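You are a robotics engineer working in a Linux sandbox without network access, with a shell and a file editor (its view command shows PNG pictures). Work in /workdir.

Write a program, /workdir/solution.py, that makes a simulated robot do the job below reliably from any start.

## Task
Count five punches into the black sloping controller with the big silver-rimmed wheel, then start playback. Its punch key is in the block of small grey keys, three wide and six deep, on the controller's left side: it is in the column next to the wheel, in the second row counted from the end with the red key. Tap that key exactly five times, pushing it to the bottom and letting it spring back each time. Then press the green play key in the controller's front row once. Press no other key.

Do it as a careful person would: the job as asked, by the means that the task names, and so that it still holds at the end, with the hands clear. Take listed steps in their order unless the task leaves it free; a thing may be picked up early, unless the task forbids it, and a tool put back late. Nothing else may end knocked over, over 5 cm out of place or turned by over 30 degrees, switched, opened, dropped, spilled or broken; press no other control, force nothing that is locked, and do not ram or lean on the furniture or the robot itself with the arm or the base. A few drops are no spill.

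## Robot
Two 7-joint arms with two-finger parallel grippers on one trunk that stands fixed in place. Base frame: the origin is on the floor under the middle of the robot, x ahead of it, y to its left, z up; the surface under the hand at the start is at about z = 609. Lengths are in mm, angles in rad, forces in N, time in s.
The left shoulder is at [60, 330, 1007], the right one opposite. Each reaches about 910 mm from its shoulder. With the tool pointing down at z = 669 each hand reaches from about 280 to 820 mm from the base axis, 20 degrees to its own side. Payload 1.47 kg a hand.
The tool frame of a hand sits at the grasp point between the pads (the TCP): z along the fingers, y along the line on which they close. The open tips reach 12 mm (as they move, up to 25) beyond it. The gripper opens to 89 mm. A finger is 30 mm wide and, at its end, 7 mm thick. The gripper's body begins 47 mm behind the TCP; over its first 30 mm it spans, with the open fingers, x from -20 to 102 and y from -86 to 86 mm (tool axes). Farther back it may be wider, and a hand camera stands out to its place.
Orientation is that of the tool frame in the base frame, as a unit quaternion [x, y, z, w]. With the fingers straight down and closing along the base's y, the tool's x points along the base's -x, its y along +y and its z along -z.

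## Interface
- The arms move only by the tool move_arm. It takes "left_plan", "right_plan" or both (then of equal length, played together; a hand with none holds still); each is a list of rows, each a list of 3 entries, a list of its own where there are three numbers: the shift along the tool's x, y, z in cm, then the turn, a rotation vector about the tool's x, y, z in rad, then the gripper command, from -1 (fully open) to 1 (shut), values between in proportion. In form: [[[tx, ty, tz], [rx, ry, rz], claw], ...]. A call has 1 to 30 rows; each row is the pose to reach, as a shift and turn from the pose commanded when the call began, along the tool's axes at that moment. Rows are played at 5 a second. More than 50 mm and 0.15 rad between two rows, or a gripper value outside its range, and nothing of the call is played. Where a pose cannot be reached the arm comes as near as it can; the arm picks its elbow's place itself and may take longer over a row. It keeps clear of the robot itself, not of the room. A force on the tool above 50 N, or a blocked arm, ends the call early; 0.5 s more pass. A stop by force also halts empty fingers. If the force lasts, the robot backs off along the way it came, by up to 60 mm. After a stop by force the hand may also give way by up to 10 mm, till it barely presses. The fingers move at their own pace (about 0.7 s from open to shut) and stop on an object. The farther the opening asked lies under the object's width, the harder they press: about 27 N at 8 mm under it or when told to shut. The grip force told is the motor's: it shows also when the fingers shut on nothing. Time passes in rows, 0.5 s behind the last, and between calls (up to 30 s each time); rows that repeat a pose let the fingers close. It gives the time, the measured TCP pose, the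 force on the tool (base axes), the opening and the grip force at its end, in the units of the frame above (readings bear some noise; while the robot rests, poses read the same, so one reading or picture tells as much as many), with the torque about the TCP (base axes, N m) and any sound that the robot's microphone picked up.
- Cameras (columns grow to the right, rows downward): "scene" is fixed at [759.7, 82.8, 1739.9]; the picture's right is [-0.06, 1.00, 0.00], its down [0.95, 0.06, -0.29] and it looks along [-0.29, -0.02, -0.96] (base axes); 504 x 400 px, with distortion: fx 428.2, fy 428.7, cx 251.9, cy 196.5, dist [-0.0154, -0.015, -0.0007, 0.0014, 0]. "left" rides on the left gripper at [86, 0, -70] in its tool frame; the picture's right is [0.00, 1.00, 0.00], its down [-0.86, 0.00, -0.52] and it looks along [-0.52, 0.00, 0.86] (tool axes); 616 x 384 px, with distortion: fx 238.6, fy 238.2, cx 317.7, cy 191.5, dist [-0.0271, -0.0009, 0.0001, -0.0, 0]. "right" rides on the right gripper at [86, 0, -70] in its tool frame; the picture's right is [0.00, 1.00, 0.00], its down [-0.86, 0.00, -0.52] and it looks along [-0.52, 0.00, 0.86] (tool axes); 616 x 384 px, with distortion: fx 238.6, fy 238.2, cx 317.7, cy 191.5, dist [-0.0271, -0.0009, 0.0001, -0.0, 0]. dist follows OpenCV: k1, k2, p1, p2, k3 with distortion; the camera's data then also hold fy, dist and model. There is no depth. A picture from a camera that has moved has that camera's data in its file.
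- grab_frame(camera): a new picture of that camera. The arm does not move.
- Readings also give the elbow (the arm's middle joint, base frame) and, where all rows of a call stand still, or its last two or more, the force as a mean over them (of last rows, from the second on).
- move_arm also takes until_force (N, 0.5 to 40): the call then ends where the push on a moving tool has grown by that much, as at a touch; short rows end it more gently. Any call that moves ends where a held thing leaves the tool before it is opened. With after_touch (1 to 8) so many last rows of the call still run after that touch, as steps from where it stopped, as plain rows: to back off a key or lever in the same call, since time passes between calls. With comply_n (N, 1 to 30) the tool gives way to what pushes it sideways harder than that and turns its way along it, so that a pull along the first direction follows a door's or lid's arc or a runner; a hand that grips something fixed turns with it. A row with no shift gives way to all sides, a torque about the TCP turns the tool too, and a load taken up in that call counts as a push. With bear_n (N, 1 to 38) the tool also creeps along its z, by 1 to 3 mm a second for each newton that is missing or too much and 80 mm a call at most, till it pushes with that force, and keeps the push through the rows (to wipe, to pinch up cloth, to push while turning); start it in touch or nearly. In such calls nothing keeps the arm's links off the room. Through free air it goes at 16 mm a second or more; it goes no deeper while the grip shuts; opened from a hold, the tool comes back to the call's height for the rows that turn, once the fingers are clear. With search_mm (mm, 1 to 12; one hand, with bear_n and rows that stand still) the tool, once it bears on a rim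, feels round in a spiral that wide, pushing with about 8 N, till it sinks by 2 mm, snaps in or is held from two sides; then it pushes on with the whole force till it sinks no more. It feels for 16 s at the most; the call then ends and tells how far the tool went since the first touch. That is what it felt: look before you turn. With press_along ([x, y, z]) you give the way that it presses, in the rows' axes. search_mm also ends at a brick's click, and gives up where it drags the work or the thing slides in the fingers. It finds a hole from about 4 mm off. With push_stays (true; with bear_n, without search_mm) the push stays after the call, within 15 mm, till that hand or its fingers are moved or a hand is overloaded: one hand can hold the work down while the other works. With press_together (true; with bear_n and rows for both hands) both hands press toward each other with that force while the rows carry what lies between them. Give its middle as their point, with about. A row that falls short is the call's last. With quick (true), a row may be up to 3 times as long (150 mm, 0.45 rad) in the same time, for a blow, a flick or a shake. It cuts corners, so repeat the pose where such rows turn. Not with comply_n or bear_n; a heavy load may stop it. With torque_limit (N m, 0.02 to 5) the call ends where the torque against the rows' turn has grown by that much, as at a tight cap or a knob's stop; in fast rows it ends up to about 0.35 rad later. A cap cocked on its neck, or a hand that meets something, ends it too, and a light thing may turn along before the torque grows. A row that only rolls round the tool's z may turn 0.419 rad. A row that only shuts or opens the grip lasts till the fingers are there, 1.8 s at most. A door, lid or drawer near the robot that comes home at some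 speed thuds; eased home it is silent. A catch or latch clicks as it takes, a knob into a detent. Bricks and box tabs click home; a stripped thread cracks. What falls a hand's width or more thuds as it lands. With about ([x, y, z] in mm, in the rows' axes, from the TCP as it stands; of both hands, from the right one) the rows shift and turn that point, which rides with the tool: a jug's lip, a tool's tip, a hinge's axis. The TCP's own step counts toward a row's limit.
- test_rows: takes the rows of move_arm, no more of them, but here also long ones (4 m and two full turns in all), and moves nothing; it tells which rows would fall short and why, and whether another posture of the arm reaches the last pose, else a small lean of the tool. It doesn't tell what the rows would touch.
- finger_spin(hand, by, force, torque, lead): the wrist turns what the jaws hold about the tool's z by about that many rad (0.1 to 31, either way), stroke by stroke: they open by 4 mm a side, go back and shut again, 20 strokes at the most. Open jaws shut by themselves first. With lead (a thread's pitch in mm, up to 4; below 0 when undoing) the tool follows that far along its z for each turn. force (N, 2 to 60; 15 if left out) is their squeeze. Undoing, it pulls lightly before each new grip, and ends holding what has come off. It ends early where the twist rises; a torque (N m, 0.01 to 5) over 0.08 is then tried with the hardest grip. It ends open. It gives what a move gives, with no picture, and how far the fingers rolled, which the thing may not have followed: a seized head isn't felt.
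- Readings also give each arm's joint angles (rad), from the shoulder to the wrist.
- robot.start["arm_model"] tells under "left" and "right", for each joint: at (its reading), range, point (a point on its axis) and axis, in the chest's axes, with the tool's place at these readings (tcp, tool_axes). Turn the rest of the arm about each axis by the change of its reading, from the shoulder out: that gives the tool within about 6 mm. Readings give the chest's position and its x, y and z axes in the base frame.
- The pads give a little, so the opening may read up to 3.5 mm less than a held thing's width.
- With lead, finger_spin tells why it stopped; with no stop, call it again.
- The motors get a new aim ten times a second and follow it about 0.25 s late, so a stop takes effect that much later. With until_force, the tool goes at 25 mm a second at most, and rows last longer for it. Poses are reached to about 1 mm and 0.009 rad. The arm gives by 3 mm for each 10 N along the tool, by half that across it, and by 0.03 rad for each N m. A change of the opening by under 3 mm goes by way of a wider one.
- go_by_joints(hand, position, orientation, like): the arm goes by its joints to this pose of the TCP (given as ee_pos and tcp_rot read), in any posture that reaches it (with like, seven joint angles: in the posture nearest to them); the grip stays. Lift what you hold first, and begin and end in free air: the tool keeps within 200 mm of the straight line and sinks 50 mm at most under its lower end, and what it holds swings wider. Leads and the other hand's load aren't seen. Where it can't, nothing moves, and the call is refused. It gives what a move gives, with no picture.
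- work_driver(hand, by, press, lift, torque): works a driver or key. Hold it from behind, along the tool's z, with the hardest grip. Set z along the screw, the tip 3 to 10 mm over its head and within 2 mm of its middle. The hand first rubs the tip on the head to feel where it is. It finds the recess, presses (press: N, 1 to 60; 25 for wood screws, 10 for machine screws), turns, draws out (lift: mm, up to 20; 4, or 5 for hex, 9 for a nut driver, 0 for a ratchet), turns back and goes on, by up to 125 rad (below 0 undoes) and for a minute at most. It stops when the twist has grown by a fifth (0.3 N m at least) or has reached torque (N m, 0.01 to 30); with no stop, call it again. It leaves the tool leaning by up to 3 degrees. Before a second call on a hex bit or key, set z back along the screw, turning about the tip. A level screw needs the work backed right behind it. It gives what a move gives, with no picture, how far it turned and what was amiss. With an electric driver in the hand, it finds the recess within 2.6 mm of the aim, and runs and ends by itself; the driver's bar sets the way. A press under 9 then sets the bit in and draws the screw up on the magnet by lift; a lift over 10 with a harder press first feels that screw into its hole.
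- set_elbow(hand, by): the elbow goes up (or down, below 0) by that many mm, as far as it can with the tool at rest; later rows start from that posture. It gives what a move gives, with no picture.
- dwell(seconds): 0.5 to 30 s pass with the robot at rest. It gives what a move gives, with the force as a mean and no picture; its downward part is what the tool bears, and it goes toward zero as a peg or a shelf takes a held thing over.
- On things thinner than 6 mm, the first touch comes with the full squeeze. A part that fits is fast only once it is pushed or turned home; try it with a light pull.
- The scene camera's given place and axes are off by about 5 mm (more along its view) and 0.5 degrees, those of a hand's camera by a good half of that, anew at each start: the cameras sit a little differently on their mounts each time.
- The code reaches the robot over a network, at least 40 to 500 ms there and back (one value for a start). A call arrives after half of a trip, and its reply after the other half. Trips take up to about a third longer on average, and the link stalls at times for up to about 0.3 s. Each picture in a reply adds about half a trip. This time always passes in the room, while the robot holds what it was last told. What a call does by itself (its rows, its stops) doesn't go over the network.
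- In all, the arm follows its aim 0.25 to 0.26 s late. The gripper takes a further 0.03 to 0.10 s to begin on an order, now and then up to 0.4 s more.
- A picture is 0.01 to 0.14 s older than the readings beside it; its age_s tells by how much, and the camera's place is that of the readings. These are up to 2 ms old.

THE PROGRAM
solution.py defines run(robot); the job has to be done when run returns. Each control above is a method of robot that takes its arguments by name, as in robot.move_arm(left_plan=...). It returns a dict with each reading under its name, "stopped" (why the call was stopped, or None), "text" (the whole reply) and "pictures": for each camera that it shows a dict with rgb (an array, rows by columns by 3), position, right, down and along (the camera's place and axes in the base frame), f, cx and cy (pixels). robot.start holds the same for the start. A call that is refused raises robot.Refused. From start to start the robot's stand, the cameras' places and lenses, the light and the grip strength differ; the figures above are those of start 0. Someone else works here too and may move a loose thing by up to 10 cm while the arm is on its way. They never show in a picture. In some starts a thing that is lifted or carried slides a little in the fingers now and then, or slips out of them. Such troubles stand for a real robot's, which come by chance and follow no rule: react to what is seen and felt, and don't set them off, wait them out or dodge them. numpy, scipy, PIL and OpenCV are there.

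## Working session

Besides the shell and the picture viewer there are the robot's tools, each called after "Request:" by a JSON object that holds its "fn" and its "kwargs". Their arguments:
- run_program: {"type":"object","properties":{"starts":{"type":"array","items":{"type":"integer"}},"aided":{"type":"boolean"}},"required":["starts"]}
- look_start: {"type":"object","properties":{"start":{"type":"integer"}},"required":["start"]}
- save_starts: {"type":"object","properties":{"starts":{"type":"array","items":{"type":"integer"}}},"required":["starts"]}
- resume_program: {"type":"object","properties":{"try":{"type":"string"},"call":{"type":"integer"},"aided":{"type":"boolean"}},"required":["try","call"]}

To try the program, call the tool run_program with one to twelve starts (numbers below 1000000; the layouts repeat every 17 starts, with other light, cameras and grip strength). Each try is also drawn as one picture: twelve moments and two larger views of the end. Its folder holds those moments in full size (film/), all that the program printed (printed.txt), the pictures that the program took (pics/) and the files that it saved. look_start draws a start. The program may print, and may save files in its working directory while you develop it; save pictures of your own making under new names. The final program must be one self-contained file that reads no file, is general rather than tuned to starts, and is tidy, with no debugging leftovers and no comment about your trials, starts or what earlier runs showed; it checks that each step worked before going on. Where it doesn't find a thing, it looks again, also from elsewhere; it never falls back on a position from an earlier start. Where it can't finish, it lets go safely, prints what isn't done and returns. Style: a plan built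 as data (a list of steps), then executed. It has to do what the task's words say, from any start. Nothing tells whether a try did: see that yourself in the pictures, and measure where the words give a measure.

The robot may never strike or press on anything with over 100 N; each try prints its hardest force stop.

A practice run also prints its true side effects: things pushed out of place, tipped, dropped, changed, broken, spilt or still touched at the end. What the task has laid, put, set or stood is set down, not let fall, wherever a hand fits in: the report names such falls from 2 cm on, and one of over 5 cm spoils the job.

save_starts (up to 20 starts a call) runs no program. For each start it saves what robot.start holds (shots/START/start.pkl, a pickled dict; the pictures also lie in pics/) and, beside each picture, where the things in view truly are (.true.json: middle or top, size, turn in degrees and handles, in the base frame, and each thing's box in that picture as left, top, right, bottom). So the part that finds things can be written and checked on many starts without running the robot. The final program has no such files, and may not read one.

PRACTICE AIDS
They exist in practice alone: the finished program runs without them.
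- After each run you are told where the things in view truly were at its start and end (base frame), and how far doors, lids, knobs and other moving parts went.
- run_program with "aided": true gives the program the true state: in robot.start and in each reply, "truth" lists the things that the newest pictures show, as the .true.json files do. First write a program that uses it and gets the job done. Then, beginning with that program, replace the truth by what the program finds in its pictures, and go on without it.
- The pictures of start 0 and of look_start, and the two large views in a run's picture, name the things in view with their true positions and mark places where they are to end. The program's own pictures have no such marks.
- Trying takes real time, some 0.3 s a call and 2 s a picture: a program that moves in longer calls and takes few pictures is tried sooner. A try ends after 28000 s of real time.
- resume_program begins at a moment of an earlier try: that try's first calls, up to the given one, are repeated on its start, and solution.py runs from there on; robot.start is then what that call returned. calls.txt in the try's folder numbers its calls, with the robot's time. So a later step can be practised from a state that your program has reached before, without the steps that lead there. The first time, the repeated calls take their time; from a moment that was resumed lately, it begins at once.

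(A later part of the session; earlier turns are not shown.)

View /workdir/pics/m1.png

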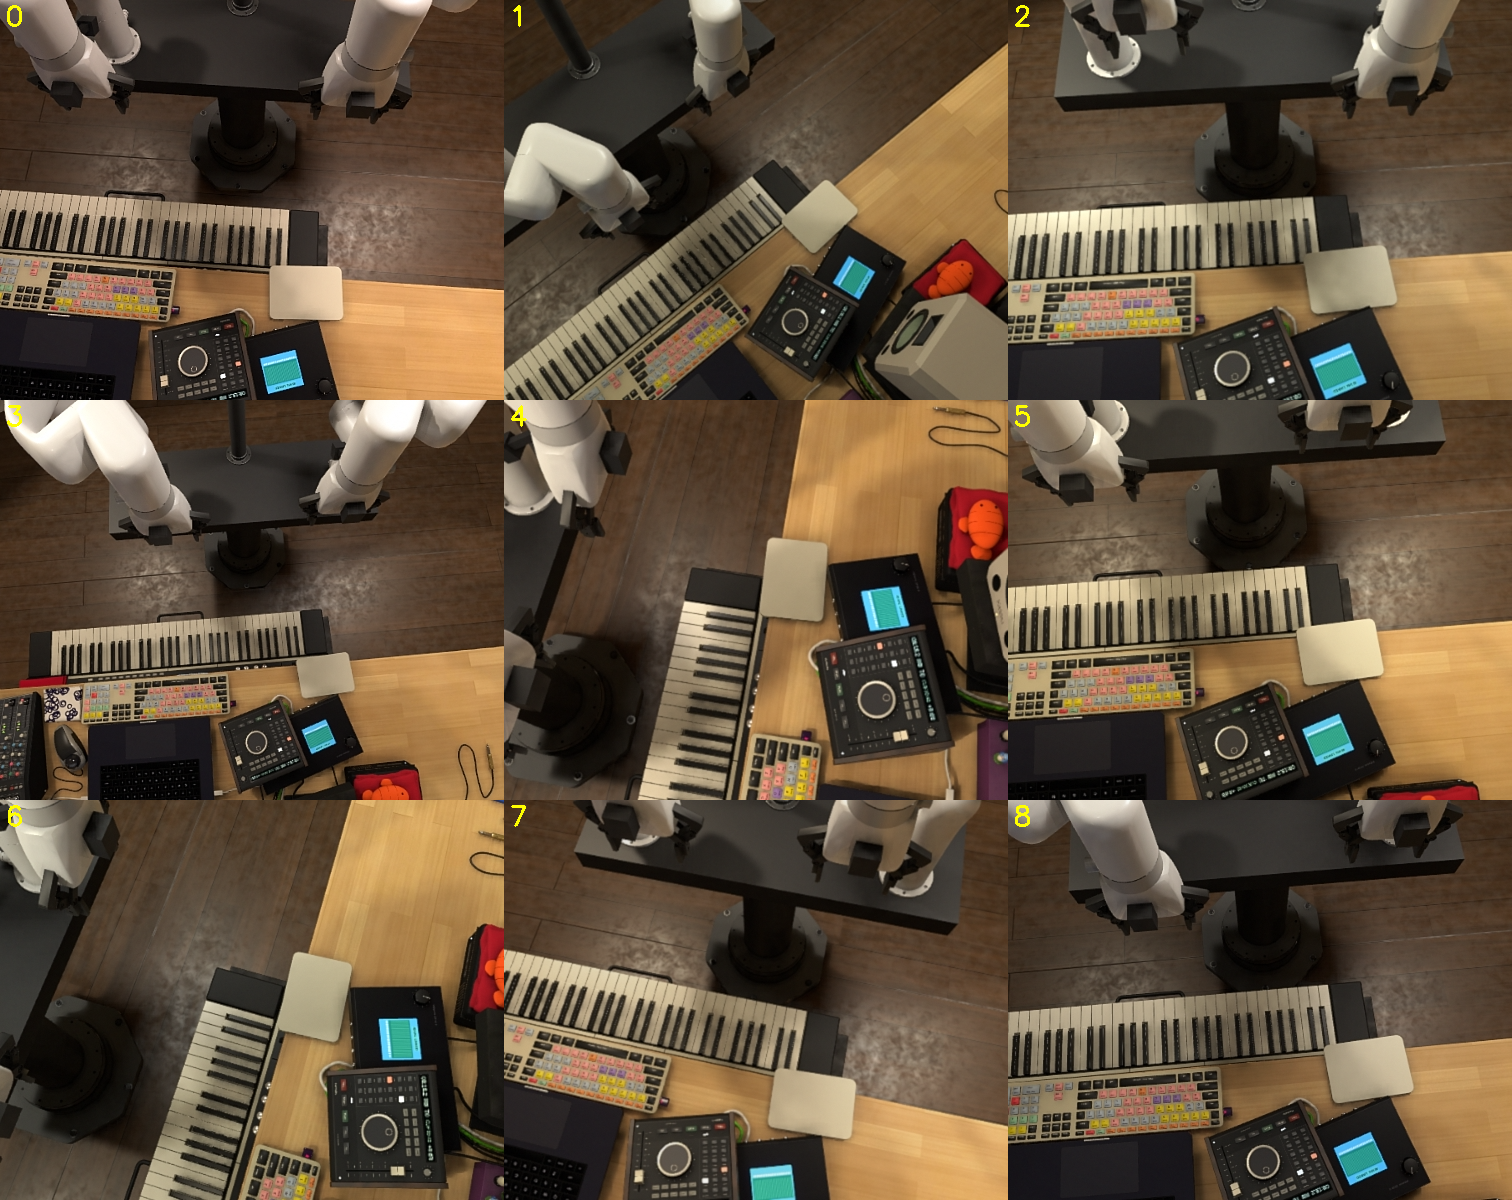

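View /workdir/pics/m2.png

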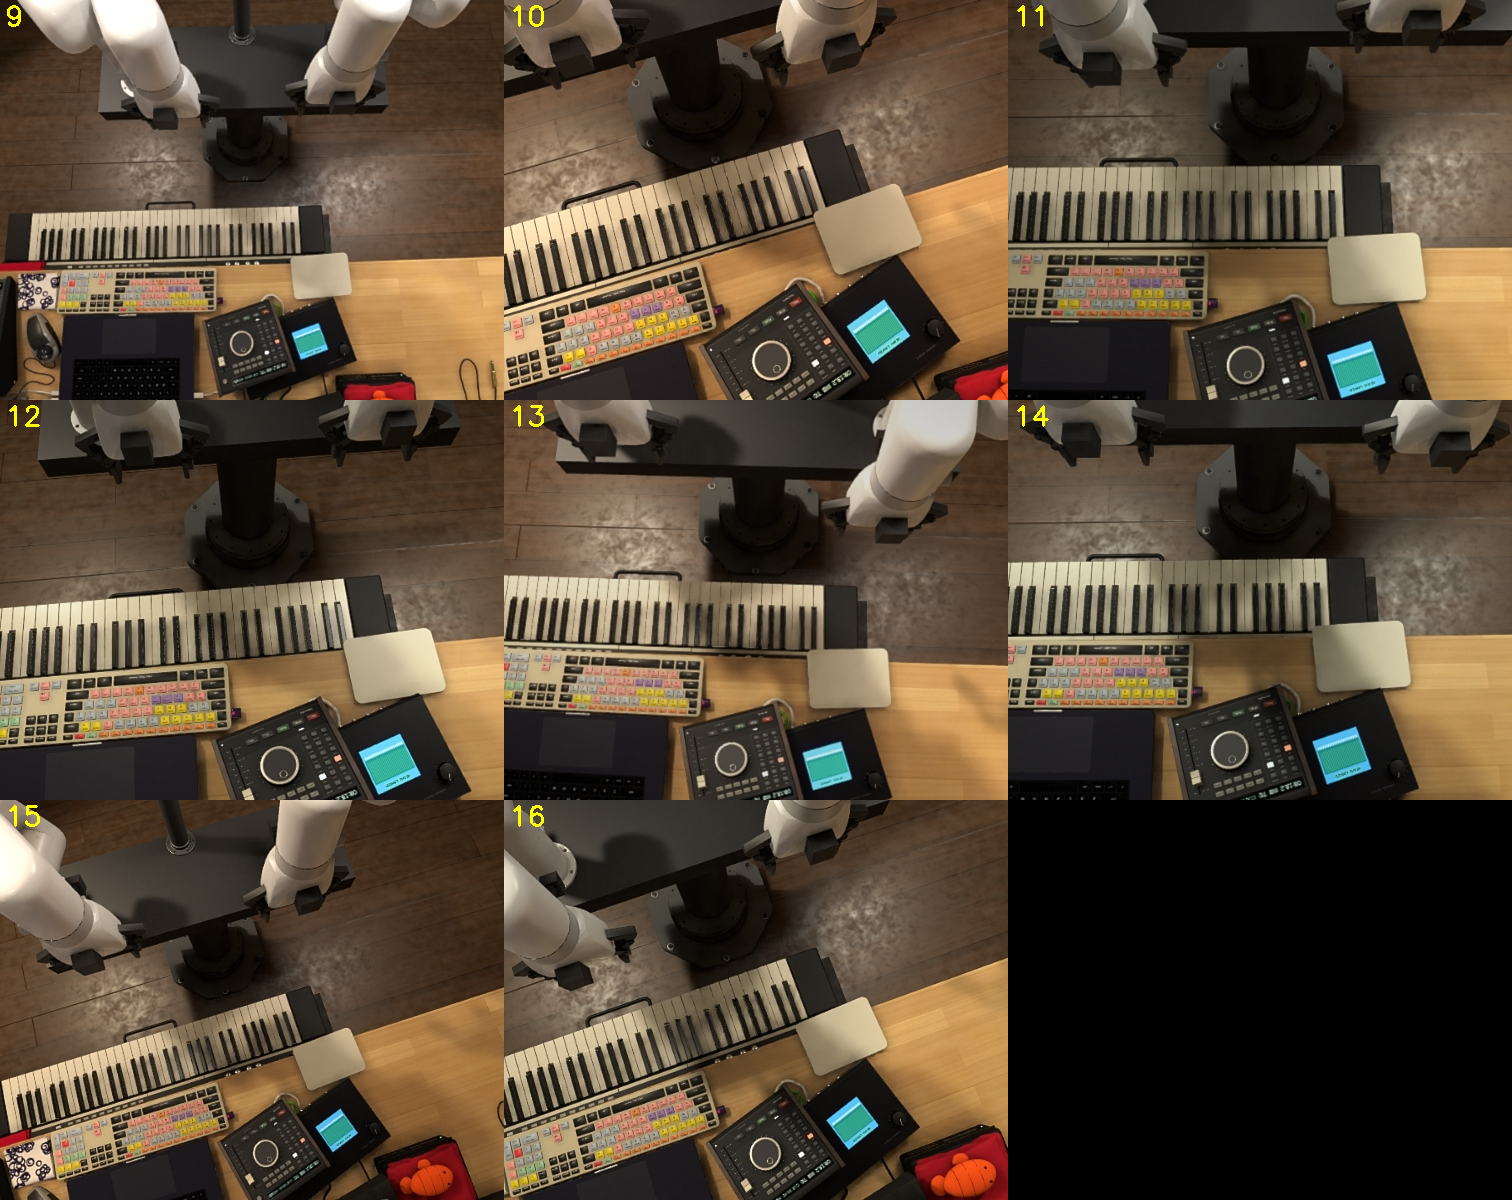

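```bash
cd /workdir; python3 -c "
import cv2,numpy as np,json
im=cv2.imread('shots/4/pics/000_scene.png')
c=im[210:370,300:460]
c=cv2.resize(c,None,fx=6,fy=6,interpolation=cv2.INTER_CUBIC)
c=np.clip((c/255.)**0.6*255,0,255).astype(np.uint8)
c=cv2.rotate(c,cv2.ROTATE_90_COUNTERCLOCKWISE)
cv2.imwrite('pics/z4.png',c)
for s in (2,10,13):
  for cam in ('scene','left','right'):
    for t in json.load(open(f'shots/{s}/pics/000_{cam}.true.json'))['things']:
        if t.get('axis')==[0.32,0.09,-0.94]: print(s,cam,t)
"
```

```text
2 scene {'name': 'punch key', 'centre': [763.0, -24.0, 861.0], 'handles': [[763.0, -24.0, 863.0]], 'moves': 'slides', 'axis': [0.32, 0.09, -0.94], 'now': -0.0, 'shut_open': [0.0, 2.0], 'box': [250, 350, 256, 356]}
2 scene {'name': 'play key', 'centre': [731.0, -59.0, 847.0], 'handles': [[731.0, -59.0, 849.0]], 'moves': 'slides', 'axis': [0.32, 0.09, -0.94], 'now': -0.0, 'shut_open': [0.0, 2.0], 'box': [225, 331, 238, 339]}
2 scene {'name': 'record key', 'centre': [717.0, -10.0, 847.0], 'handles': [[716.0, -10.0, 849.0]], 'moves': 'slides', 'axis': [0.32, 0.09, -0.94], 'now': -0.0, 'shut_open': [0.0, 2.0], 'box': [254, 320, 266, 329]}
2 scene {'name': 'drop key', 'centre': [740.0, 2.0, 856.0], 'handles': [[740.0, 2.0, 857.0]], 'moves': 'slides', 'axis': [0.32, 0.09, -0.94], 'now': -0.0, 'shut_open': [0.0, 2.0], 'box': [265, 335, 271, 340]}
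2 scene {'name': 'trim key', 'centre': [755.0, 6.0, 861.0], 'handles': [[754.0, 6.0, 863.0]], 'moves': 'slides', 'axis': [0.32, 0.09, -0.94], 'now': -0.0, 'shut_open': [0.0, 2.0], 'box': [269, 343, 275, 348]}
2 left {'name': 'punch key', 'centre': [763.0, -24.0, 861.0], 'handles': [[763.0, -24.0, 863.0]], 'moves': 'slides', 'axis': [0.32, 0.09, -0.94], 'now': -0.0, 'shut_open': [0.0, 2.0]}
2 left {'name': 'play key', 'centre': [731.0, -59.0, 847.0], 'handles': [[731.0, -59.0, 849.0]], 'moves': 'slides', 'axis': [0.32, 0.09, -0.94], 'now': -0.0, 'shut_open': [0.0, 2.0]}
2 left {'name': 'record key', 'centre': [717.0, -10.0, 847.0], 'handles': [[716.0, -10.0, 849.0]], 'moves': 'slides', 'axis': [0.32, 0.09, -0.94], 'now': -0.0, 'shut_open': [0.0, 2.0]}
2 left {'name': 'drop key', 'centre': [740.0, 2.0, 856.0], 'handles': [[740.0, 2.0, 857.0]], 'moves': 'slides', 'axis': [0.32, 0.09, -0.94], 'now': -0.0, 'shut_open': [0.0, 2.0]}
2 left {'name': 'trim key', 'centre': [755.0, 6.0, 861.0], 'handles': [[754.0, 6.0, 863.0]], 'moves': 'slides', 'axis': [0.32, 0.09, -0.94], 'now': -0.0, 'shut_open': [0.0, 2.0]}
2 right {'name': 'punch key', 'centre': [763.0, -24.0, 861.0], 'handles': [[763.0, -24.0, 863.0]], 'moves': 'slides', 'axis': [0.32, 0.09, -0.94], 'now': -0.0, 'shut_open': [0.0, 2.0]}
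2 right {'name': 'play key', 'centre': [731.0, -59.0, 847.0], 'handles': [[731.0, -59.0, 849.0]], 'moves': 'slides', 'axis': [0.32, 0.09, -0.94], 'now': -0.0, 'shut_open': [0.0, 2.0], 'box': [356, 281, 365, 287]}
2 right {'name': 'record key', 'centre': [717.0, -10.0, 847.0], 'handles': [[716.0, -10.0, 849.0]], 'moves': 'slides', 'axis': [0.32, 0.09, -0.94], 'now': -0.0, 'shut_open': [0.0, 2.0], 'box': [379, 277, 388, 283]}
2 right {'name': 'drop key', 'centre': [740.0, 2.0, 856.0], 'handles': [[740.0, 2.0, 857.0]], 'moves': 'slides', 'axis': [0.32, 0.09, -0.94], 'now': -0.0, 'shut_open': [0.0, 2.0]}
2 right {'name': 'trim key', 'centre': [755.0, 6.0, 861.0], 'handles': [[754.0, 6.0, 863.0]], 'moves': 'slides', 'axis': [0.32, 0.09, -0.94], 'now': -0.0, 'shut_open': [0.0, 2.0]}
10 scene {'name': 'punch key', 'centre': [764.0, 25.0, 861.0], 'handles': [[763.0, 25.0, 863.0]], 'moves': 'slides', 'axis': [0.32, 0.09, -0.94], 'now': -0.0, 'shut_open': [0.0, 2.0], 'box': [289, 332, 297, 339]}
10 scene {'name': 'play key', 'centre': [731.0, -9.0, 847.0], 'handles': [[731.0, -9.0, 849.0]], 'moves': 'slides', 'axis': [0.32, 0.09, -0.94], 'now': -0.0, 'shut_open': [0.0, 2.0], 'box': [258, 315, 271, 327]}
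10 scene {'name': 'record key', 'centre': [717.0, 40.0, 847.0], 'handles': [[717.0, 40.0, 849.0]], 'moves': 'slides', 'axis': [0.32, 0.09, -0.94], 'now': -0.0, 'shut_open': [0.0, 2.0], 'box': [285, 297, 298, 309]}
10 scene {'name': 'drop key', 'centre': [740.0, 52.0, 856.0], 'handles': [[740.0, 52.0, 857.0]], 'moves': 'slides', 'axis': [0.32, 0.09, -0.94], 'now': -0.0, 'shut_open': [0.0, 2.0], 'box': [301, 312, 308, 319]}
10 scene {'name': 'stop key', 'centre': [724.0, 16.0, 847.0], 'handles': [[724.0, 15.0, 849.0]], 'moves': 'slides', 'axis': [0.32, 0.09, -0.94], 'now': -0.0, 'shut_open': [0.0, 2.0], 'box': [272, 306, 285, 318]}
10 scene {'name': 'replace key', 'centre': [745.0, 37.0, 856.0], 'handles': [[744.0, 37.0, 857.0]], 'moves': 'slides', 'axis': [0.32, 0.09, -0.94], 'now': -0.0, 'shut_open': [0.0, 2.0], 'box': [293, 318, 299, 324]}
10 scene {'name': 'trim key', 'centre': [755.0, 56.0, 861.0], 'handles': [[754.0, 56.0, 863.0]], 'moves': 'slides', 'axis': [0.32, 0.09, -0.94], 'now': -0.0, 'shut_open': [0.0, 2.0], 'box': [308, 320, 314, 327]}
10 scene {'name': 'nudge key', 'centre': [759.0, 41.0, 861.0], 'handles': [[759.0, 41.0, 863.0]], 'moves': 'slides', 'axis': [0.32, 0.09, -0.94], 'now': -0.0, 'shut_open': [0.0, 2.0], 'box': [298, 326, 305, 333]}
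10 scene {'name': 'controller shift key', 'centre': [749.0, 21.0, 856.0], 'handles': [[749.0, 21.0, 857.0]], 'moves': 'slides', 'axis': [0.32, 0.09, -0.94], 'now': -0.0, 'shut_open': [0.0, 2.0], 'box': [283, 324, 290, 330]}
10 scene {'name': 'read key', 'centre': [769.0, 60.0, 867.0], 'handles': [[769.0, 60.0, 868.0]], 'moves': 'slides', 'axis': [0.32, 0.09, -0.94], 'now': -0.0, 'shut_open': [0.0, 2.0], 'box': [313, 329, 320, 336]}
10 left {'name': 'punch key', 'centre': [764.0, 25.0, 861.0], 'handles': [[763.0, 25.0, 863.0]], 'moves': 'slides', 'axis': [0.32, 0.09, -0.94], 'now': -0.0, 'shut_open': [0.0, 2.0]}
10 left {'name': 'play key', 'centre': [731.0, -9.0, 847.0], 'handles': [[731.0, -9.0, 849.0]], 'moves': 'slides', 'axis': [0.32, 0.09, -0.94], 'now': -0.0, 'shut_open': [0.0, 2.0], 'box': [231, 283, 241, 289]}
10 left {'name': 'record key', 'centre': [717.0, 40.0, 847.0], 'handles': [[717.0, 40.0, 849.0]], 'moves': 'slides', 'axis': [0.32, 0.09, -0.94], 'now': -0.0, 'shut_open': [0.0, 2.0], 'box': [256, 278, 266, 284]}
10 left {'name': 'drop key', 'centre': [740.0, 52.0, 856.0], 'handles': [[740.0, 52.0, 857.0]], 'moves': 'slides', 'axis': [0.32, 0.09, -0.94], 'now': -0.0, 'shut_open': [0.0, 2.0]}
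10 left {'name': 'stop key', 'centre': [724.0, 16.0, 847.0], 'handles': [[724.0, 15.0, 849.0]], 'moves': 'slides', 'axis': [0.32, 0.09, -0.94], 'now': -0.0, 'shut_open': [0.0, 2.0], 'box': [243, 280, 254, 287]}
10 left {'name': 'replace key', 'centre': [745.0, 37.0, 856.0], 'handles': [[744.0, 37.0, 857.0]], 'moves': 'slides', 'axis': [0.32, 0.09, -0.94], 'now': -0.0, 'shut_open': [0.0, 2.0]}
10 left {'name': 'trim key', 'centre': [755.0, 56.0, 861.0], 'handles': [[754.0, 56.0, 863.0]], 'moves': 'slides', 'axis': [0.32, 0.09, -0.94], 'now': -0.0, 'shut_open': [0.0, 2.0]}
10 left {'name': 'nudge key', 'centre': [759.0, 41.0, 861.0], 'handles': [[759.0, 41.0, 863.0]], 'moves': 'slides', 'axis': [0.32, 0.09, -0.94], 'now': -0.0, 'shut_open': [0.0, 2.0]}
10 left {'name': 'controller shift key', 'centre': [749.0, 21.0, 856.0], 'handles': [[749.0, 21.0, 857.0]], 'moves': 'slides', 'axis': [0.32, 0.09, -0.94], 'now': -0.0, 'shut_open': [0.0, 2.0]}
10 left {'name': 'read key', 'centre': [769.0, 60.0, 867.0], 'handles': [[769.0, 60.0, 868.0]], 'moves': 'slides', 'axis': [0.32, 0.09, -0.94], 'now': -0.0, 'shut_open': [0.0, 2.0]}
10 right {'name': 'punch key', 'centre': [764.0, 25.0, 861.0], 'handles': [[763.0, 25.0, 863.0]], 'moves': 'slides', 'axis': [0.32, 0.09, -0.94], 'now': -0.0, 'shut_open': [0.0, 2.0]}
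10 right {'name': 'play key', 'centre': [731.0, -9.0, 847.0], 'handles': [[731.0, -9.0, 849.0]], 'moves': 'slides', 'axis': [0.32, 0.09, -0.94], 'now': -0.0, 'shut_open': [0.0, 2.0], 'box': [371, 297, 381, 304]}
10 right {'name': 'record key', 'centre': [717.0, 40.0, 847.0], 'handles': [[717.0, 40.0, 849.0]], 'moves': 'slides', 'axis': [0.32, 0.09, -0.94], 'now': -0.0, 'shut_open': [0.0, 2.0], 'box': [395, 293, 406, 299]}
10 right {'name': 'drop key', 'centre': [740.0, 52.0, 856.0], 'handles': [[740.0, 52.0, 857.0]], 'moves': 'slides', 'axis': [0.32, 0.09, -0.94], 'now': -0.0, 'shut_open': [0.0, 2.0]}
10 right {'name': 'stop key', 'centre': [724.0, 16.0, 847.0], 'handles': [[724.0, 15.0, 849.0]], 'moves': 'slides', 'axis': [0.32, 0.09, -0.94], 'now': -0.0, 'shut_open': [0.0, 2.0], 'box': [383, 295, 393, 301]}
10 right {'name': 'replace key', 'centre': [745.0, 37.0, 856.0], 'handles': [[744.0, 37.0, 857.0]], 'moves': 'slides', 'axis': [0.32, 0.09, -0.94], 'now': -0.0, 'shut_open': [0.0, 2.0]}
10 right {'name': 'trim key', 'centre': [755.0, 56.0, 861.0], 'handles': [[754.0, 56.0, 863.0]], 'moves': 'slides', 'axis': [0.32, 0.09, -0.94], 'now': -0.0, 'shut_open': [0.0, 2.0]}
10 right {'name': 'nudge key', 'centre': [759.0, 41.0, 861.0], 'handles': [[759.0, 41.0, 863.0]], 'moves': 'slides', 'axis': [0.32, 0.09, -0.94], 'now': -0.0, 'shut_open': [0.0, 2.0]}
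10 right {'name': 'controller shift key', 'centre': [749.0, 21.0, 856.0], 'handles': [[749.0, 21.0, 857.0]], 'moves': 'slides', 'axis': [0.32, 0.09, -0.94], 'now': -0.0, 'shut_open': [0.0, 2.0]}
10 right {'name': 'read key', 'centre': [769.0, 60.0, 867.0], 'handles': [[769.0, 60.0, 868.0]], 'moves': 'slides', 'axis': [0.32, 0.09, -0.94], 'now': -0.0, 'shut_open': [0.0, 2.0]}
13 scene {'name': 'play key', 'centre': [731.0, -9.0, 847.0], 'handles': [[731.0, -9.0, 849.0]], 'moves': 'slides', 'axis': [0.32, 0.09, -0.94], 'now': -0.0, 'shut_open': [0.0, 2.0], 'box': [231, 322, 242, 330]}
13 scene {'name': 'record key', 'centre': [717.0, 40.0, 847.0], 'handles': [[717.0, 40.0, 849.0]], 'moves': 'slides', 'axis': [0.32, 0.09, -0.94], 'now': -0.0, 'shut_open': [0.0, 2.0], 'box': [258, 316, 270, 323]}
13 scene {'name': 'stop key', 'centre': [724.0, 16.0, 847.0], 'handles': [[724.0, 15.0, 849.0]], 'moves': 'slides', 'axis': [0.32, 0.09, -0.94], 'now': -0.0, 'shut_open': [0.0, 2.0], 'box': [244, 319, 255, 327]}
13 left {'name': 'play key', 'centre': [731.0, -9.0, 847.0], 'handles': [[731.0, -9.0, 849.0]], 'moves': 'slides', 'axis': [0.32, 0.09, -0.94], 'now': -0.0, 'shut_open': [0.0, 2.0]}
13 left {'name': 'record key', 'centre': [717.0, 40.0, 847.0], 'handles': [[717.0, 40.0, 849.0]], 'moves': 'slides', 'axis': [0.32, 0.09, -0.94], 'now': -0.0, 'shut_open': [0.0, 2.0], 'box': [233, 284, 244, 291]}
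13 left {'name': 'stop key', 'centre': [724.0, 16.0, 847.0], 'handles': [[724.0, 15.0, 849.0]], 'moves': 'slides', 'axis': [0.32, 0.09, -0.94], 'now': -0.0, 'shut_open': [0.0, 2.0]}
13 right {'name': 'play key', 'centre': [731.0, -9.0, 847.0], 'handles': [[731.0, -9.0, 849.0]], 'moves': 'slides', 'axis': [0.32, 0.09, -0.94], 'now': -0.0, 'shut_open': [0.0, 2.0], 'box': [385, 282, 395, 288]}
13 right {'name': 'record key', 'centre': [717.0, 40.0, 847.0], 'handles': [[717.0, 40.0, 849.0]], 'moves': 'slides', 'axis': [0.32, 0.09, -0.94], 'now': -0.0, 'shut_open': [0.0, 2.0]}
13 right {'name': 'stop key', 'centre': [724.0, 16.0, 847.0], 'handles': [[724.0, 15.0, 849.0]], 'moves': 'slides', 'axis': [0.32, 0.09, -0.94], 'now': -0.0, 'shut_open': [0.0, 2.0], 'box': [397, 280, 406, 286]}
```

View /workdir/pics/z4.png

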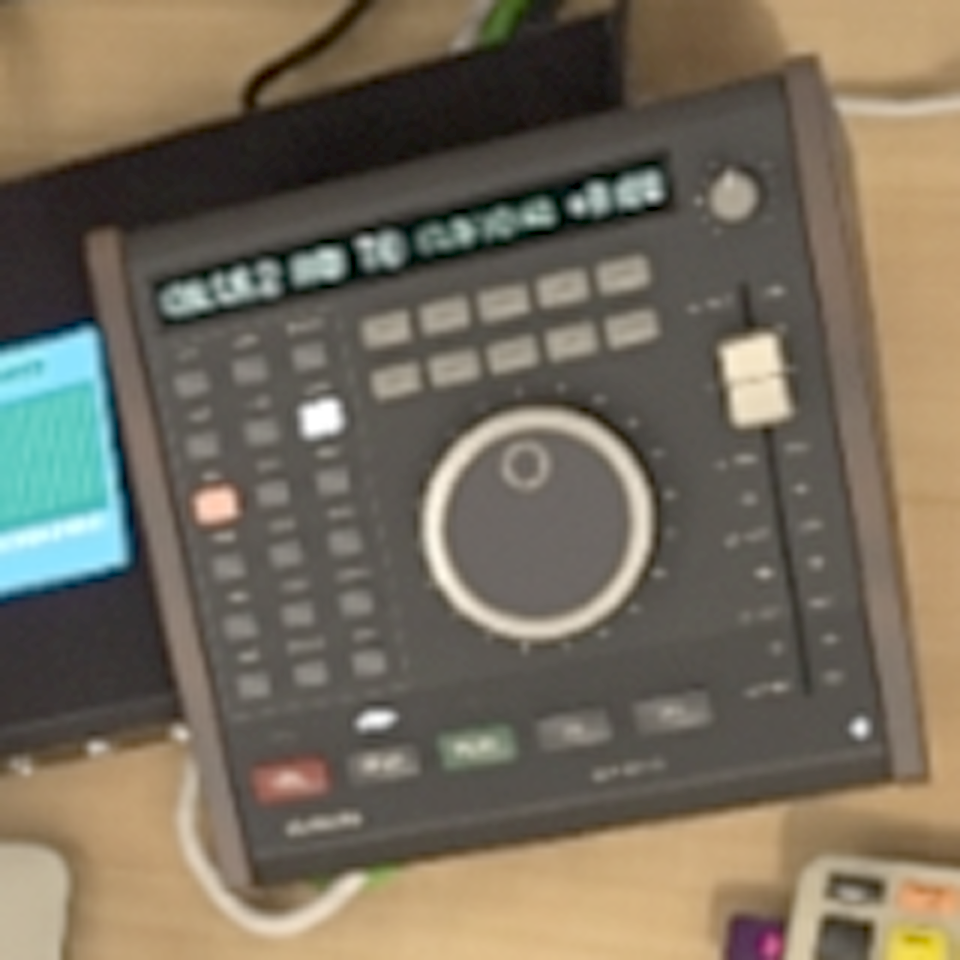

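Request:
{"fn": "look_start", "kwargs": {"start": 10}}

```text
time_s: 0.0
left_ee_pos: [441.1, 140.3, 1061.5]
left_tcp_rot: [0.0, 1.0, 0.0, 0.0]
left_wrist_force: [0.8, 0.1, -0.1]
left_wrist_torque: [0.04, -0.02, -0.03]
left_width: 88.8
left_grasp_force: 0.0
left_joint angles: [0.613, -0.185, -0.136, 1.965, -0.026, 1.36, -2.658]
left_elbow: [59.8, 337.0, 1305.6]
right_ee_pos: [369.0, -131.0, 1074.6]
right_tcp_rot: [0.0, 1.0, 0.0, 0.0]
right_wrist_force: [-0.4, -0.6, 0.3]
right_wrist_torque: [0.03, 0.0, -0.03]
right_width: 88.7
right_grasp_force: 0.1
right_joint angles: [0.986, -0.401, -0.332, 2.103, -0.129, 1.422, -2.443]
right_elbow: [35.9, -395.6, 1296.4]
chest position: [0.2, 0.2, 1007.1]
chest axes: [[1.0, -0.0002, 0.0], [0.0002, 1.0, 0.0], [0.0, 0.0, 1.0]]
pictures: runs/002_start10/pics/000_scene.png, runs/002_start10/pics/000_right.png, runs/002_start10/pics/000_left.png
```

```bash
cd /workdir; python3 -c "
import cv2,numpy as np,json
ims=[cv2.imread(f'shots/{s}/pics/000_{c}.png') for s,c in ((10,'left'),(10,'right'),(4,'left'),(2,'right'))]
a=np.vstack([np.hstack(ims[:2]),np.hstack(ims[2:])])
a=np.clip((a/255.)**0.6*255,0,255).astype(np.uint8)
cv2.imwrite('pics/h.png',cv2.resize(a,None,fx=1.4,fy=1.4,interpolation=cv2.INTER_CUBIC))
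"
```

```text
(no output)
```

View /workdir/pics/h.png

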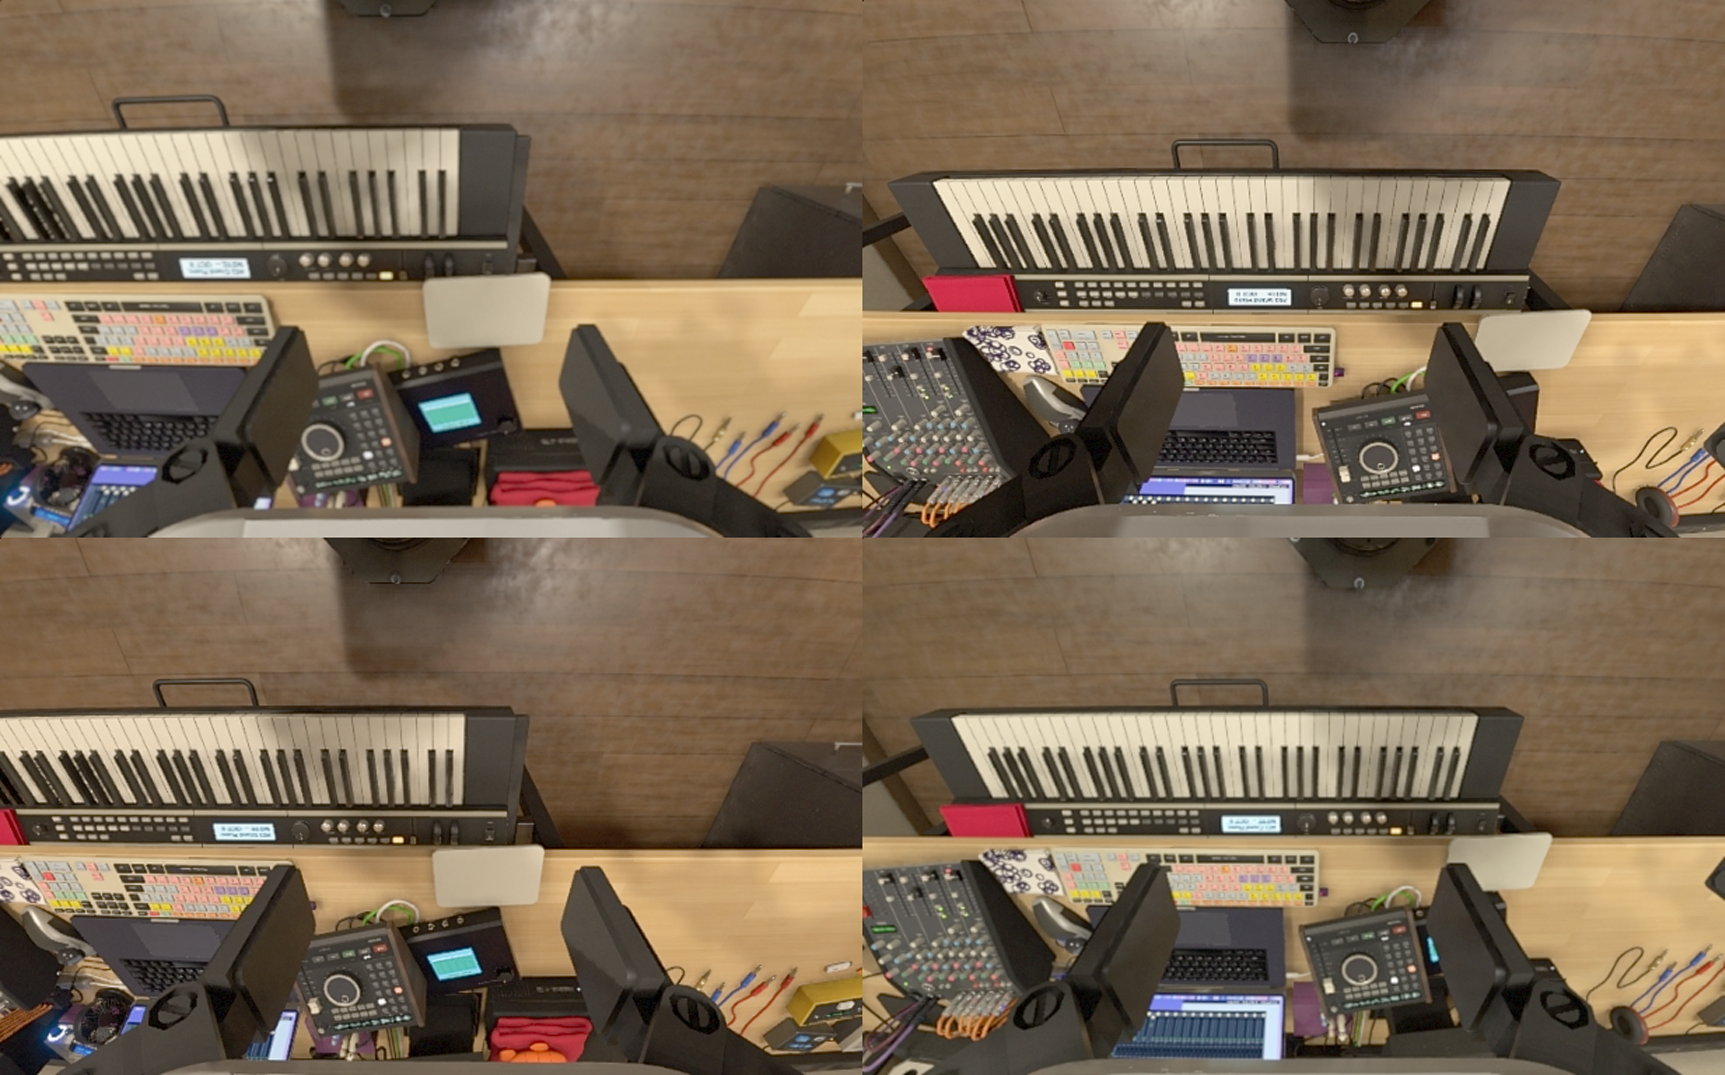

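```bash
mkdir -p /workdir/dev; cd /workdir; cat > dev/common.py <<'EOF'
import numpy as np, pickle, cv2
from scipy.spatial.transform import Rotation as Rot
def unit(v):
    v=np.asarray(v,float); return v/np.linalg.norm(v)
class Arm:
    def __init__(s,robot,hand):
        s.robot=robot; s.hand=hand; s.last=robot.start; s.claw=-1.0
    def pose(s):
        return np.array(s.last[s.hand+'_ee_pos'],float), Rot.from_quat(s.last[s.hand+'_tcp_rot']).as_matrix()
    def rows(s,p,R,step=40.,turn=0.12,extra=1):
        p0,R0=s.pose()
        d=R0.T@(p-p0); r=Rot.from_matrix(R0.T@R).as_rotvec()
        n=int(max(1,np.ceil(np.linalg.norm(d)/step),np.ceil(np.linalg.norm(r)/turn)))
        rows=[[list(d*k/n/10),list(r*k/n),s.claw] for k in range(1,n+1)]
        return rows+[rows[-1]]*extra
    def move(s,p,R,**kw):
        while True:
            rows=s.rows(p,R)
            s.last=s.robot.move_arm(**{s.hand+'_plan':rows[:30]},**kw)
            if len(rows)<=30 or s.last['stopped']: return s.last
    def joints(s,p,R,**kw):
        s.last=s.robot.go_by_joints(hand=s.hand,position=[float(x) for x in p],orientation=[float(x) for x in Rot.from_matrix(R).as_quat()],**kw)
        return s.last
def truth(reply,name):
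    for t in reply['truth']:
        if t['name']==name: return t
EOF
cat dev/common.py > solution.py; cat >> solution.py <<'EOF'
def run(robot):
    print(type(robot.start['truth']), str(robot.start['truth'])[:600])
    tr=robot.start['truth']
    play=np.array(truth(robot.start,'play key')['handles'][0])
    n=unit([-0.32,-0.09,0.94]); u=unit(np.cross([0,0,1],n))*1; 
    if u[1]>0: u=-u
    v=np.cross(n,u)
    punch=play+np.array([32.5,34.5,14])
    a=np.radians(30)
    z=-n*np.cos(a)+v*np.sin(a); x=v*np.cos(a)+n*np.sin(a); R=np.c_[x,u,z]
    arm=Arm(robot,'right'); log=[]
    arm.claw=1.0
    p,R0=arm.pose()
    arm.last=robot.move_arm(right_plan=[[[0,0,0],[0,0,0],1.0]]*2)
    print(arm.last['text']); print(arm.last.keys(), arm.last['pictures'].keys())
    log.append(arm.last)
    t=punch+n*150-v*90
    print(robot.test_rows(right_plan=[[list(R0.T@(t-p)/10),list(Rot.from_matrix(R0.T@R).as_rotvec()),1.0]]))
    print(arm.joints(t,R)['text'])
    for h,dv,du in ((150,-90,0),(100,-70,0),(60,-55,20),(50,-50,-20)):
        t=punch+n*h+v*dv+u*du
        r=arm.move(t,R); print(t, r['text']); log.append(r)
    r=robot.grab_frame(camera='right'); print(r['text']); log.append(r)
    pickle.dump(log,open('log.pkl','wb'))
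EOF
```

```text
(no output)
```

Request:
{"fn": "run_program", "kwargs": {"starts": [0], "aided": true}}

```text
start 0: the program ran to its end; ended at 11 s after 8 calls; force stops 0; side effects: none; picture: runs/003_start0/film.png
truly, at the start (base frame, mm): play key middle [781.0, -9.0, 847.0], slid to -0.0 (shut 0.0, open 2.0); space key middle [670.0, -230.0, 789.0], slid to -0.0 (shut 0.0, open 2.0); alt key middle [671.0, -159.0, 789.0], slid to -0.0 (shut 0.0, open 2.0); meta key middle [671.0, -133.0, 789.0], slid to -0.0 (shut 0.0, open 2.0); alt key middle [669.0, -300.0, 789.0], slid to -0.0 (shut 0.0, open 2.0); letter b key middle [690.0, -221.0, 791.0], slid to -0.0 (shut 0.0, open 2.0); letter v key middle [690.0, -203.0, 791.0], slid to -0.0 (shut 0.0, open 2.0); letter n key middle [690.0, -240.0, 791.0], slid to -0.0 (shut 0.0, open 2.0); letter c key middle [690.0, -184.0, 791.0], slid to -0.0 (shut 0.0, open 2.0); letter m key middle [689.0, -259.0, 791.0], slid to -0.0 (shut 0.0, open 2.0); ctrl key middle [671.0, -107.0, 789.0], slid to -0.0 (shut 0.0, open 2.0); menu key middle [669.0, -326.0, 789.0], slid to -0.0 (shut 0.0, open 2.0); letter x key middle [690.0, -165.0, 791.0], slid to -0.0 (shut 0.0, open 2.0); comma key middle [689.0, -278.0, 791.0], slid to -0.0 (shut 0.0, open 2.0); letter z key middle [691.0, -146.0, 791.0], slid to -0.0 (shut 0.0, open 2.0); full stop key middle [689.0, -297.0, 791.0], slid to -0.0 (shut 0.0, open 2.0)
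truly, at the end (base frame, mm): punch key middle [814.0, 25.0, 861.0], slid to -0.0 (shut 0.0, open 2.0); play key middle [781.0, -9.0, 847.0], slid to -0.0 (shut 0.0, open 2.0); record key middle [767.0, 40.0, 847.0], slid to -0.0 (shut 0.0, open 2.0); stop key middle [774.0, 16.0, 847.0], slid to -0.0 (shut 0.0, open 2.0); replace key middle [795.0, 37.0, 856.0], slid to -0.0 (shut 0.0, open 2.0); drop key middle [790.0, 52.0, 856.0], slid to -0.0 (shut 0.0, open 2.0); controller shift key middle [799.0, 21.0, 856.0], slid to -0.0 (shut 0.0, open 2.0); nudge key middle [809.0, 41.0, 861.0], slid to -0.0 (shut 0.0, open 2.0); trim key middle [805.0, 56.0, 861.0], slid to -0.0 (shut 0.0, open 2.0); write key middle [824.0, 45.0, 867.0], slid to -0.0 (shut 0.0, open 2.0); read key middle [819.0, 60.0, 867.0], slid to -0.0 (shut 0.0, open 2.0); touch key middle [828.0, 30.0, 867.0], slid to -0.0 (shut 0.0, open 2.0); rewind key middle [788.0, -33.0, 847.0], slid to -0.0 (shut 0.0, open 2.0); controller mute key middle [838.0, 49.0, 872.0], slid to -0.0 (shut 0.0, open 2.0); arm key middle [834.0, 65.0, 872.0], slid to -0.0 (shut 0.0, open 2.0); solo key middle [843.0, 34.0, 872.0], slid to -0.0 (shut 0.0, open 2.0)
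truly, parts that move: play key slides from 0 (shut) to 2 (open) mm: -0 at the start, -0 to -0 on the way, -0 at the end; space key slides from 0 (shut) to 2 (open) mm: -0 at the start, -0 to -0 on the way, -0 at the end; alt key slides from 0 (shut) to 2 (open) mm: -0 at the start, -0 to -0 on the way, -0 at the end; meta key slides from 0 (shut) to 2 (open) mm: -0 at the start, -0 to -0 on the way, -0 at the end; letter b key slides from 0 (shut) to 2 (open) mm: -0 at the start, -0 to -0 on the way, -0 at the end; letter v key slides from 0 (shut) to 2 (open) mm: -0 at the start, -0 to -0 on the way, -0 at the end; letter n key slides from 0 (shut) to 2 (open) mm: -0 at the start, -0 to -0 on the way, -0 at the end; letter c key slides from 0 (shut) to 2 (open) mm: -0 at the start, -0 to -0 on the way, -0 at the end
hest axes: [[1.0, 0.0, 0.0], [0.0, 1.0, 0.0], [0.0, 0.0, 1.0]]
[717.87505724  -1.39451515 933.94050589] time_s: 7.5
left_ee_pos: [409.4, 216.2, 1096.3]
left_tcp_rot: [0.0, 1.0, 0.0, 0.0]
left_wrist_force: [0.2, 0.4, -0.7]
left_wrist_torque: [-0.01, 0.02, 0.0]
left_width: 89.0
left_grasp_force: 0.0
left_joint angles: [0.642, -0.386, -0.258, 2.037, -0.096, 1.48, -2.731]
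left_elbow: [16.7, 380.6, 1295.6]
right_ee_pos: [718.0, -0.3, 933.0]
right_tcp_rot: [0.9, 0.122, 0.414, -0.059]
right_wrist_force: [-0.3, -0.4, 0.4]
right_wrist_torque: [0.02, 0.02, 0.01]
right_width: 0.1
right_grasp_force: 17.7
right_joint angles: [1.262, 0.859, -0.897, 1.628, 1.333, 0.213, -0.656]
right_elbow: [174.7, -114.1, 1173.6]
right joints allow a turn about the tool's z of: [3.665, -4.363]
chest position: [0.0, 0.1, 1007.1]
chest axes: [[1.0, 0.0, 0.0], [0.0, 1.0, 0.0], [0.0, 0.0, 1.0]]
[749.74149447 -13.20804235 901.23009848] time_s: 8.8
left_ee_pos: [409.6, 216.1, 1096.2]
left_tcp_rot: [0.0, 1.0, 0.0, 0.0]
left_wrist_force: [-0.7, -0.7, 0.0]
left_wrist_torque: [0.0, 0.02, 0.01]
left_width: 89.0
left_grasp_force: 0.0
left_joint angles: [0.642, -0.386, -0.258, 2.037, -0.096, 1.48, -2.731]
left_elbow: [16.8, 377.7, 1298.8]
right_ee_pos: [750.4, -13.1, 901.9]
right_tcp_rot: [0.901, 0.125, 0.413, -0.055]
right_wrist_force: [1.3, -0.4, 0.8]
right_wrist_torque: [0.02, -0.02, 0.01]
right_width: 0.1
right_grasp_force: 17.9
right_joint angles: [1.136, 0.958, -0.838, 1.504, 1.403, 0.225, -0.724]
right_elbow: [207.0, -112.2, 1148.1]
right joints allow a turn about the tool's z of: [3.665, -4.189]
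chest position: [0.0, -0.0, 1007.1]
chest axes: [[1.0, 0.0, 0.0], [0.0, 1.0, 0.0], [0.0, 0.0, 1.0]]
[746.6590193   27.47693685 893.46924711] time_s: 10.2
left_ee_pos: [409.4, 216.3, 1096.3]
left_tcp_rot: [0.0, 1.0, 0.0, 0.0]
left_wrist_force: [0.0, 0.6, 0.8]
left_wrist_torque: [0.02, 0.01, 0.0]
left_width: 89.0
left_grasp_force: 0.1
left_joint angles: [0.642, -0.386, -0.258, 2.037, -0.096, 1.48, -2.731]
left_elbow: [17.4, 377.6, 1300.4]
right_ee_pos: [746.0, 28.1, 892.5]
right_tcp_rot: [0.899, 0.123, 0.416, -0.059]
right_wrist_force: [-0.7, 0.1, -0.5]
right_wrist_torque: [0.0, 0.0, 0.01]
right_width: 0.1
right_grasp_force: 18.5
right_joint angles: [1.169, 1.035, -0.852, 1.436, 1.335, 0.22, -0.572]
right_elbow: [199.5, -98.0, 1126.9]
right joints allow a turn about the tool's z of: [3.665, -4.363]
chest position: [0.0, 0.1, 1007.1]
chest axes: [[1.0, 0.0, 0.0], [0.0, 1.0, 0.0], [0.0, 0.0, 1.0]]
taken
```

```bash
cd /workdir; ls -R runs/003_start0; cat runs/003_start0/calls.txt; grep -v '^left\|^chest' runs/003_start0/printed.txt | cut -c1-400 | head -60
```

```text
runs/003_start0:
calls.txt
film
film.png
log.pkl
pics
printed.txt
solution.py

runs/003_start0/film:
00_0s.png
01_0s.png
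02_0s.png
03_6s.png
04_6s.png
05_6s.png
06_6s.png
07_6s.png
08_6s.png
09_11s.png
10_11s.png
11_11s.png

runs/003_start0/pics:
000_left.json
000_left.png
000_right.json
000_right.png
000_scene.json
000_scene.png
009_right.json
009_right.png
1 1.7 s move_arm
2 2.0 s test_rows
3 5.0 s go_by_joints
4 6.1 s move_arm
5 7.5 s move_arm
6 8.8 s move_arm
7 10.2 s move_arm
8 10.4 s grab_frame
<class 'list'> [{'name': 'play key', 'centre': [781.0, -9.0, 847.0], 'handles': [[781.0, -9.0, 849.0]], 'moves': 'slides', 'axis': [0.32, 0.09, -0.94], 'now': -0.0, 'shut_open': [0.0, 2.0]}, {'name': 'space key', 'centre': [670.0, -230.0, 789.0], 'handles': [[670.0, -230.0, 790.0]], 'moves': 'slides', 'axis': [0.1, 0.0, -1.0], 'now': -0.0, 'shut_open': [0.0, 2.0]}, {'name': 'alt key', 'centre': [6
time_s: 1.7
right_ee_pos: [411.0, -212.8, 1076.0]
right_tcp_rot: [0.0, 1.0, 0.0, 0.0]
right_wrist_force: [0.1, 0.2, -0.2]
right_mean force: [-0.1, -0.1, 0.05]
right_wrist_torque: [0.01, 0.0, 0.0]
right_width: 0.1
right_grasp_force: 18.6
right_joint angles: [1.377, -0.585, -0.782, 2.073, -0.401, 1.511, -2.431]
right_elbow: [70.4, -465.9, 1272.6]
right joints allow a turn about the tool's z of: [5.934, -1.396]
dict_keys(['stopped', 'text', 'time_s', 'left_ee_pos', 'left_tcp_rot', 'left_wrist_force', 'left_mean force', 'left_wrist_torque', 'left_width', 'left_grasp_force', 'left_joint angles', 'left_elbow', 'right_ee_pos', 'right_tcp_rot', 'right_wrist_force', 'right_mean force', 'right_wrist_torque', 'right_width', 'right_grasp_force', 'right_joint angles', 'right_elbow', "right joints allow a turn abou
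{'stopped': None, 'text': 'every row is in reach', 'every row is in reach': '', 'truth': [{'name': 'play key', 'centre': [781.0, -9.0, 847.0], 'handles': [[781.0, -9.0, 849.0]], 'moves': 'slides', 'axis': [0.32, 0.09, -0.94], 'now': -0.0, 'shut_open': [0.0, 2.0]}, {'name': 'space key', 'centre': [670.0, -230.0, 789.0], 'handles': [[670.0, -230.0, 790.0]], 'moves': 'slides', 'axis': [0.1, 0.0, -1.0
time_s: 5.0
right_ee_pos: [683.6, -10.9, 974.8]
right_tcp_rot: [0.9, 0.122, 0.415, -0.058]
right_wrist_force: [-0.2, 0.2, -0.4]
right_wrist_torque: [0.02, 0.0, 0.03]
right_width: 0.1
right_grasp_force: 18.6
right_joint angles: [1.433, 0.737, -1.033, 1.787, 1.258, 0.223, -0.614]
right_elbow: [131.2, -120.1, 1204.3]
[683.67618364 -11.01294835 974.41176467] time_s: 6.1
right_ee_pos: [683.4, -11.9, 973.4]
right_tcp_rot: [0.899, 0.128, 0.415, -0.055]
right_wrist_force: [0.2, -0.1, -0.4]
right_wrist_torque: [0.02, 0.04, -0.02]
right_width: 0.1
right_grasp_force: 18.1
right_joint angles: [1.428, 0.733, -1.028, 1.789, 1.26, 0.222, -0.634]
right_elbow: [132.6, -121.4, 1206.2]
right joints allow a turn about the tool's z of: [3.665, -4.189]
[717.87505724  -1.39451515 933.94050589] time_s: 7.5
right_ee_pos: [718.0, -0.3, 933.0]
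right_tcp_rot: [0.9, 0.122, 0.414, -0.059]
right_wrist_force: [-0.3, -0.4, 0.4]
right_wrist_torque: [0.02, 0.02, 0.01]
right_width: 0.1
right_grasp_force: 17.7
right_joint angles: [1.262, 0.859, -0.897, 1.628, 1.333, 0.213, -0.656]
right_elbow: [174.7, -114.1, 1173.6]
right joints allow a turn about the tool's z of: [3.665, -4.363]
[749.74149447 -13.20804235 901.23009848] time_s: 8.8
right_ee_pos: [750.4, -13.1, 901.9]
right_tcp_rot: [0.901, 0.125, 0.413, -0.055]
right_wrist_force: [1.3, -0.4, 0.8]
right_wrist_torque: [0.02, -0.02, 0.01]
right_width: 0.1
right_grasp_force: 17.9
right_joint angles: [1.136, 0.958, -0.838, 1.504, 1.403, 0.225, -0.724]
right_elbow: [207.0, -112.2, 1148.1]
right joints allow a turn about the tool's z of: [3.665, -4.189]
[746.6590193   27.47693685 893.46924711] time_s: 10.2
right_ee_pos: [746.0, 28.1, 892.5]
right_tcp_rot: [0.899, 0.123, 0.416, -0.059]
right_wrist_force: [-0.7, 0.1, -0.5]
right_wrist_torque: [0.0, 0.0, 0.01]
right_width: 0.1
right_grasp_force: 18.5
```

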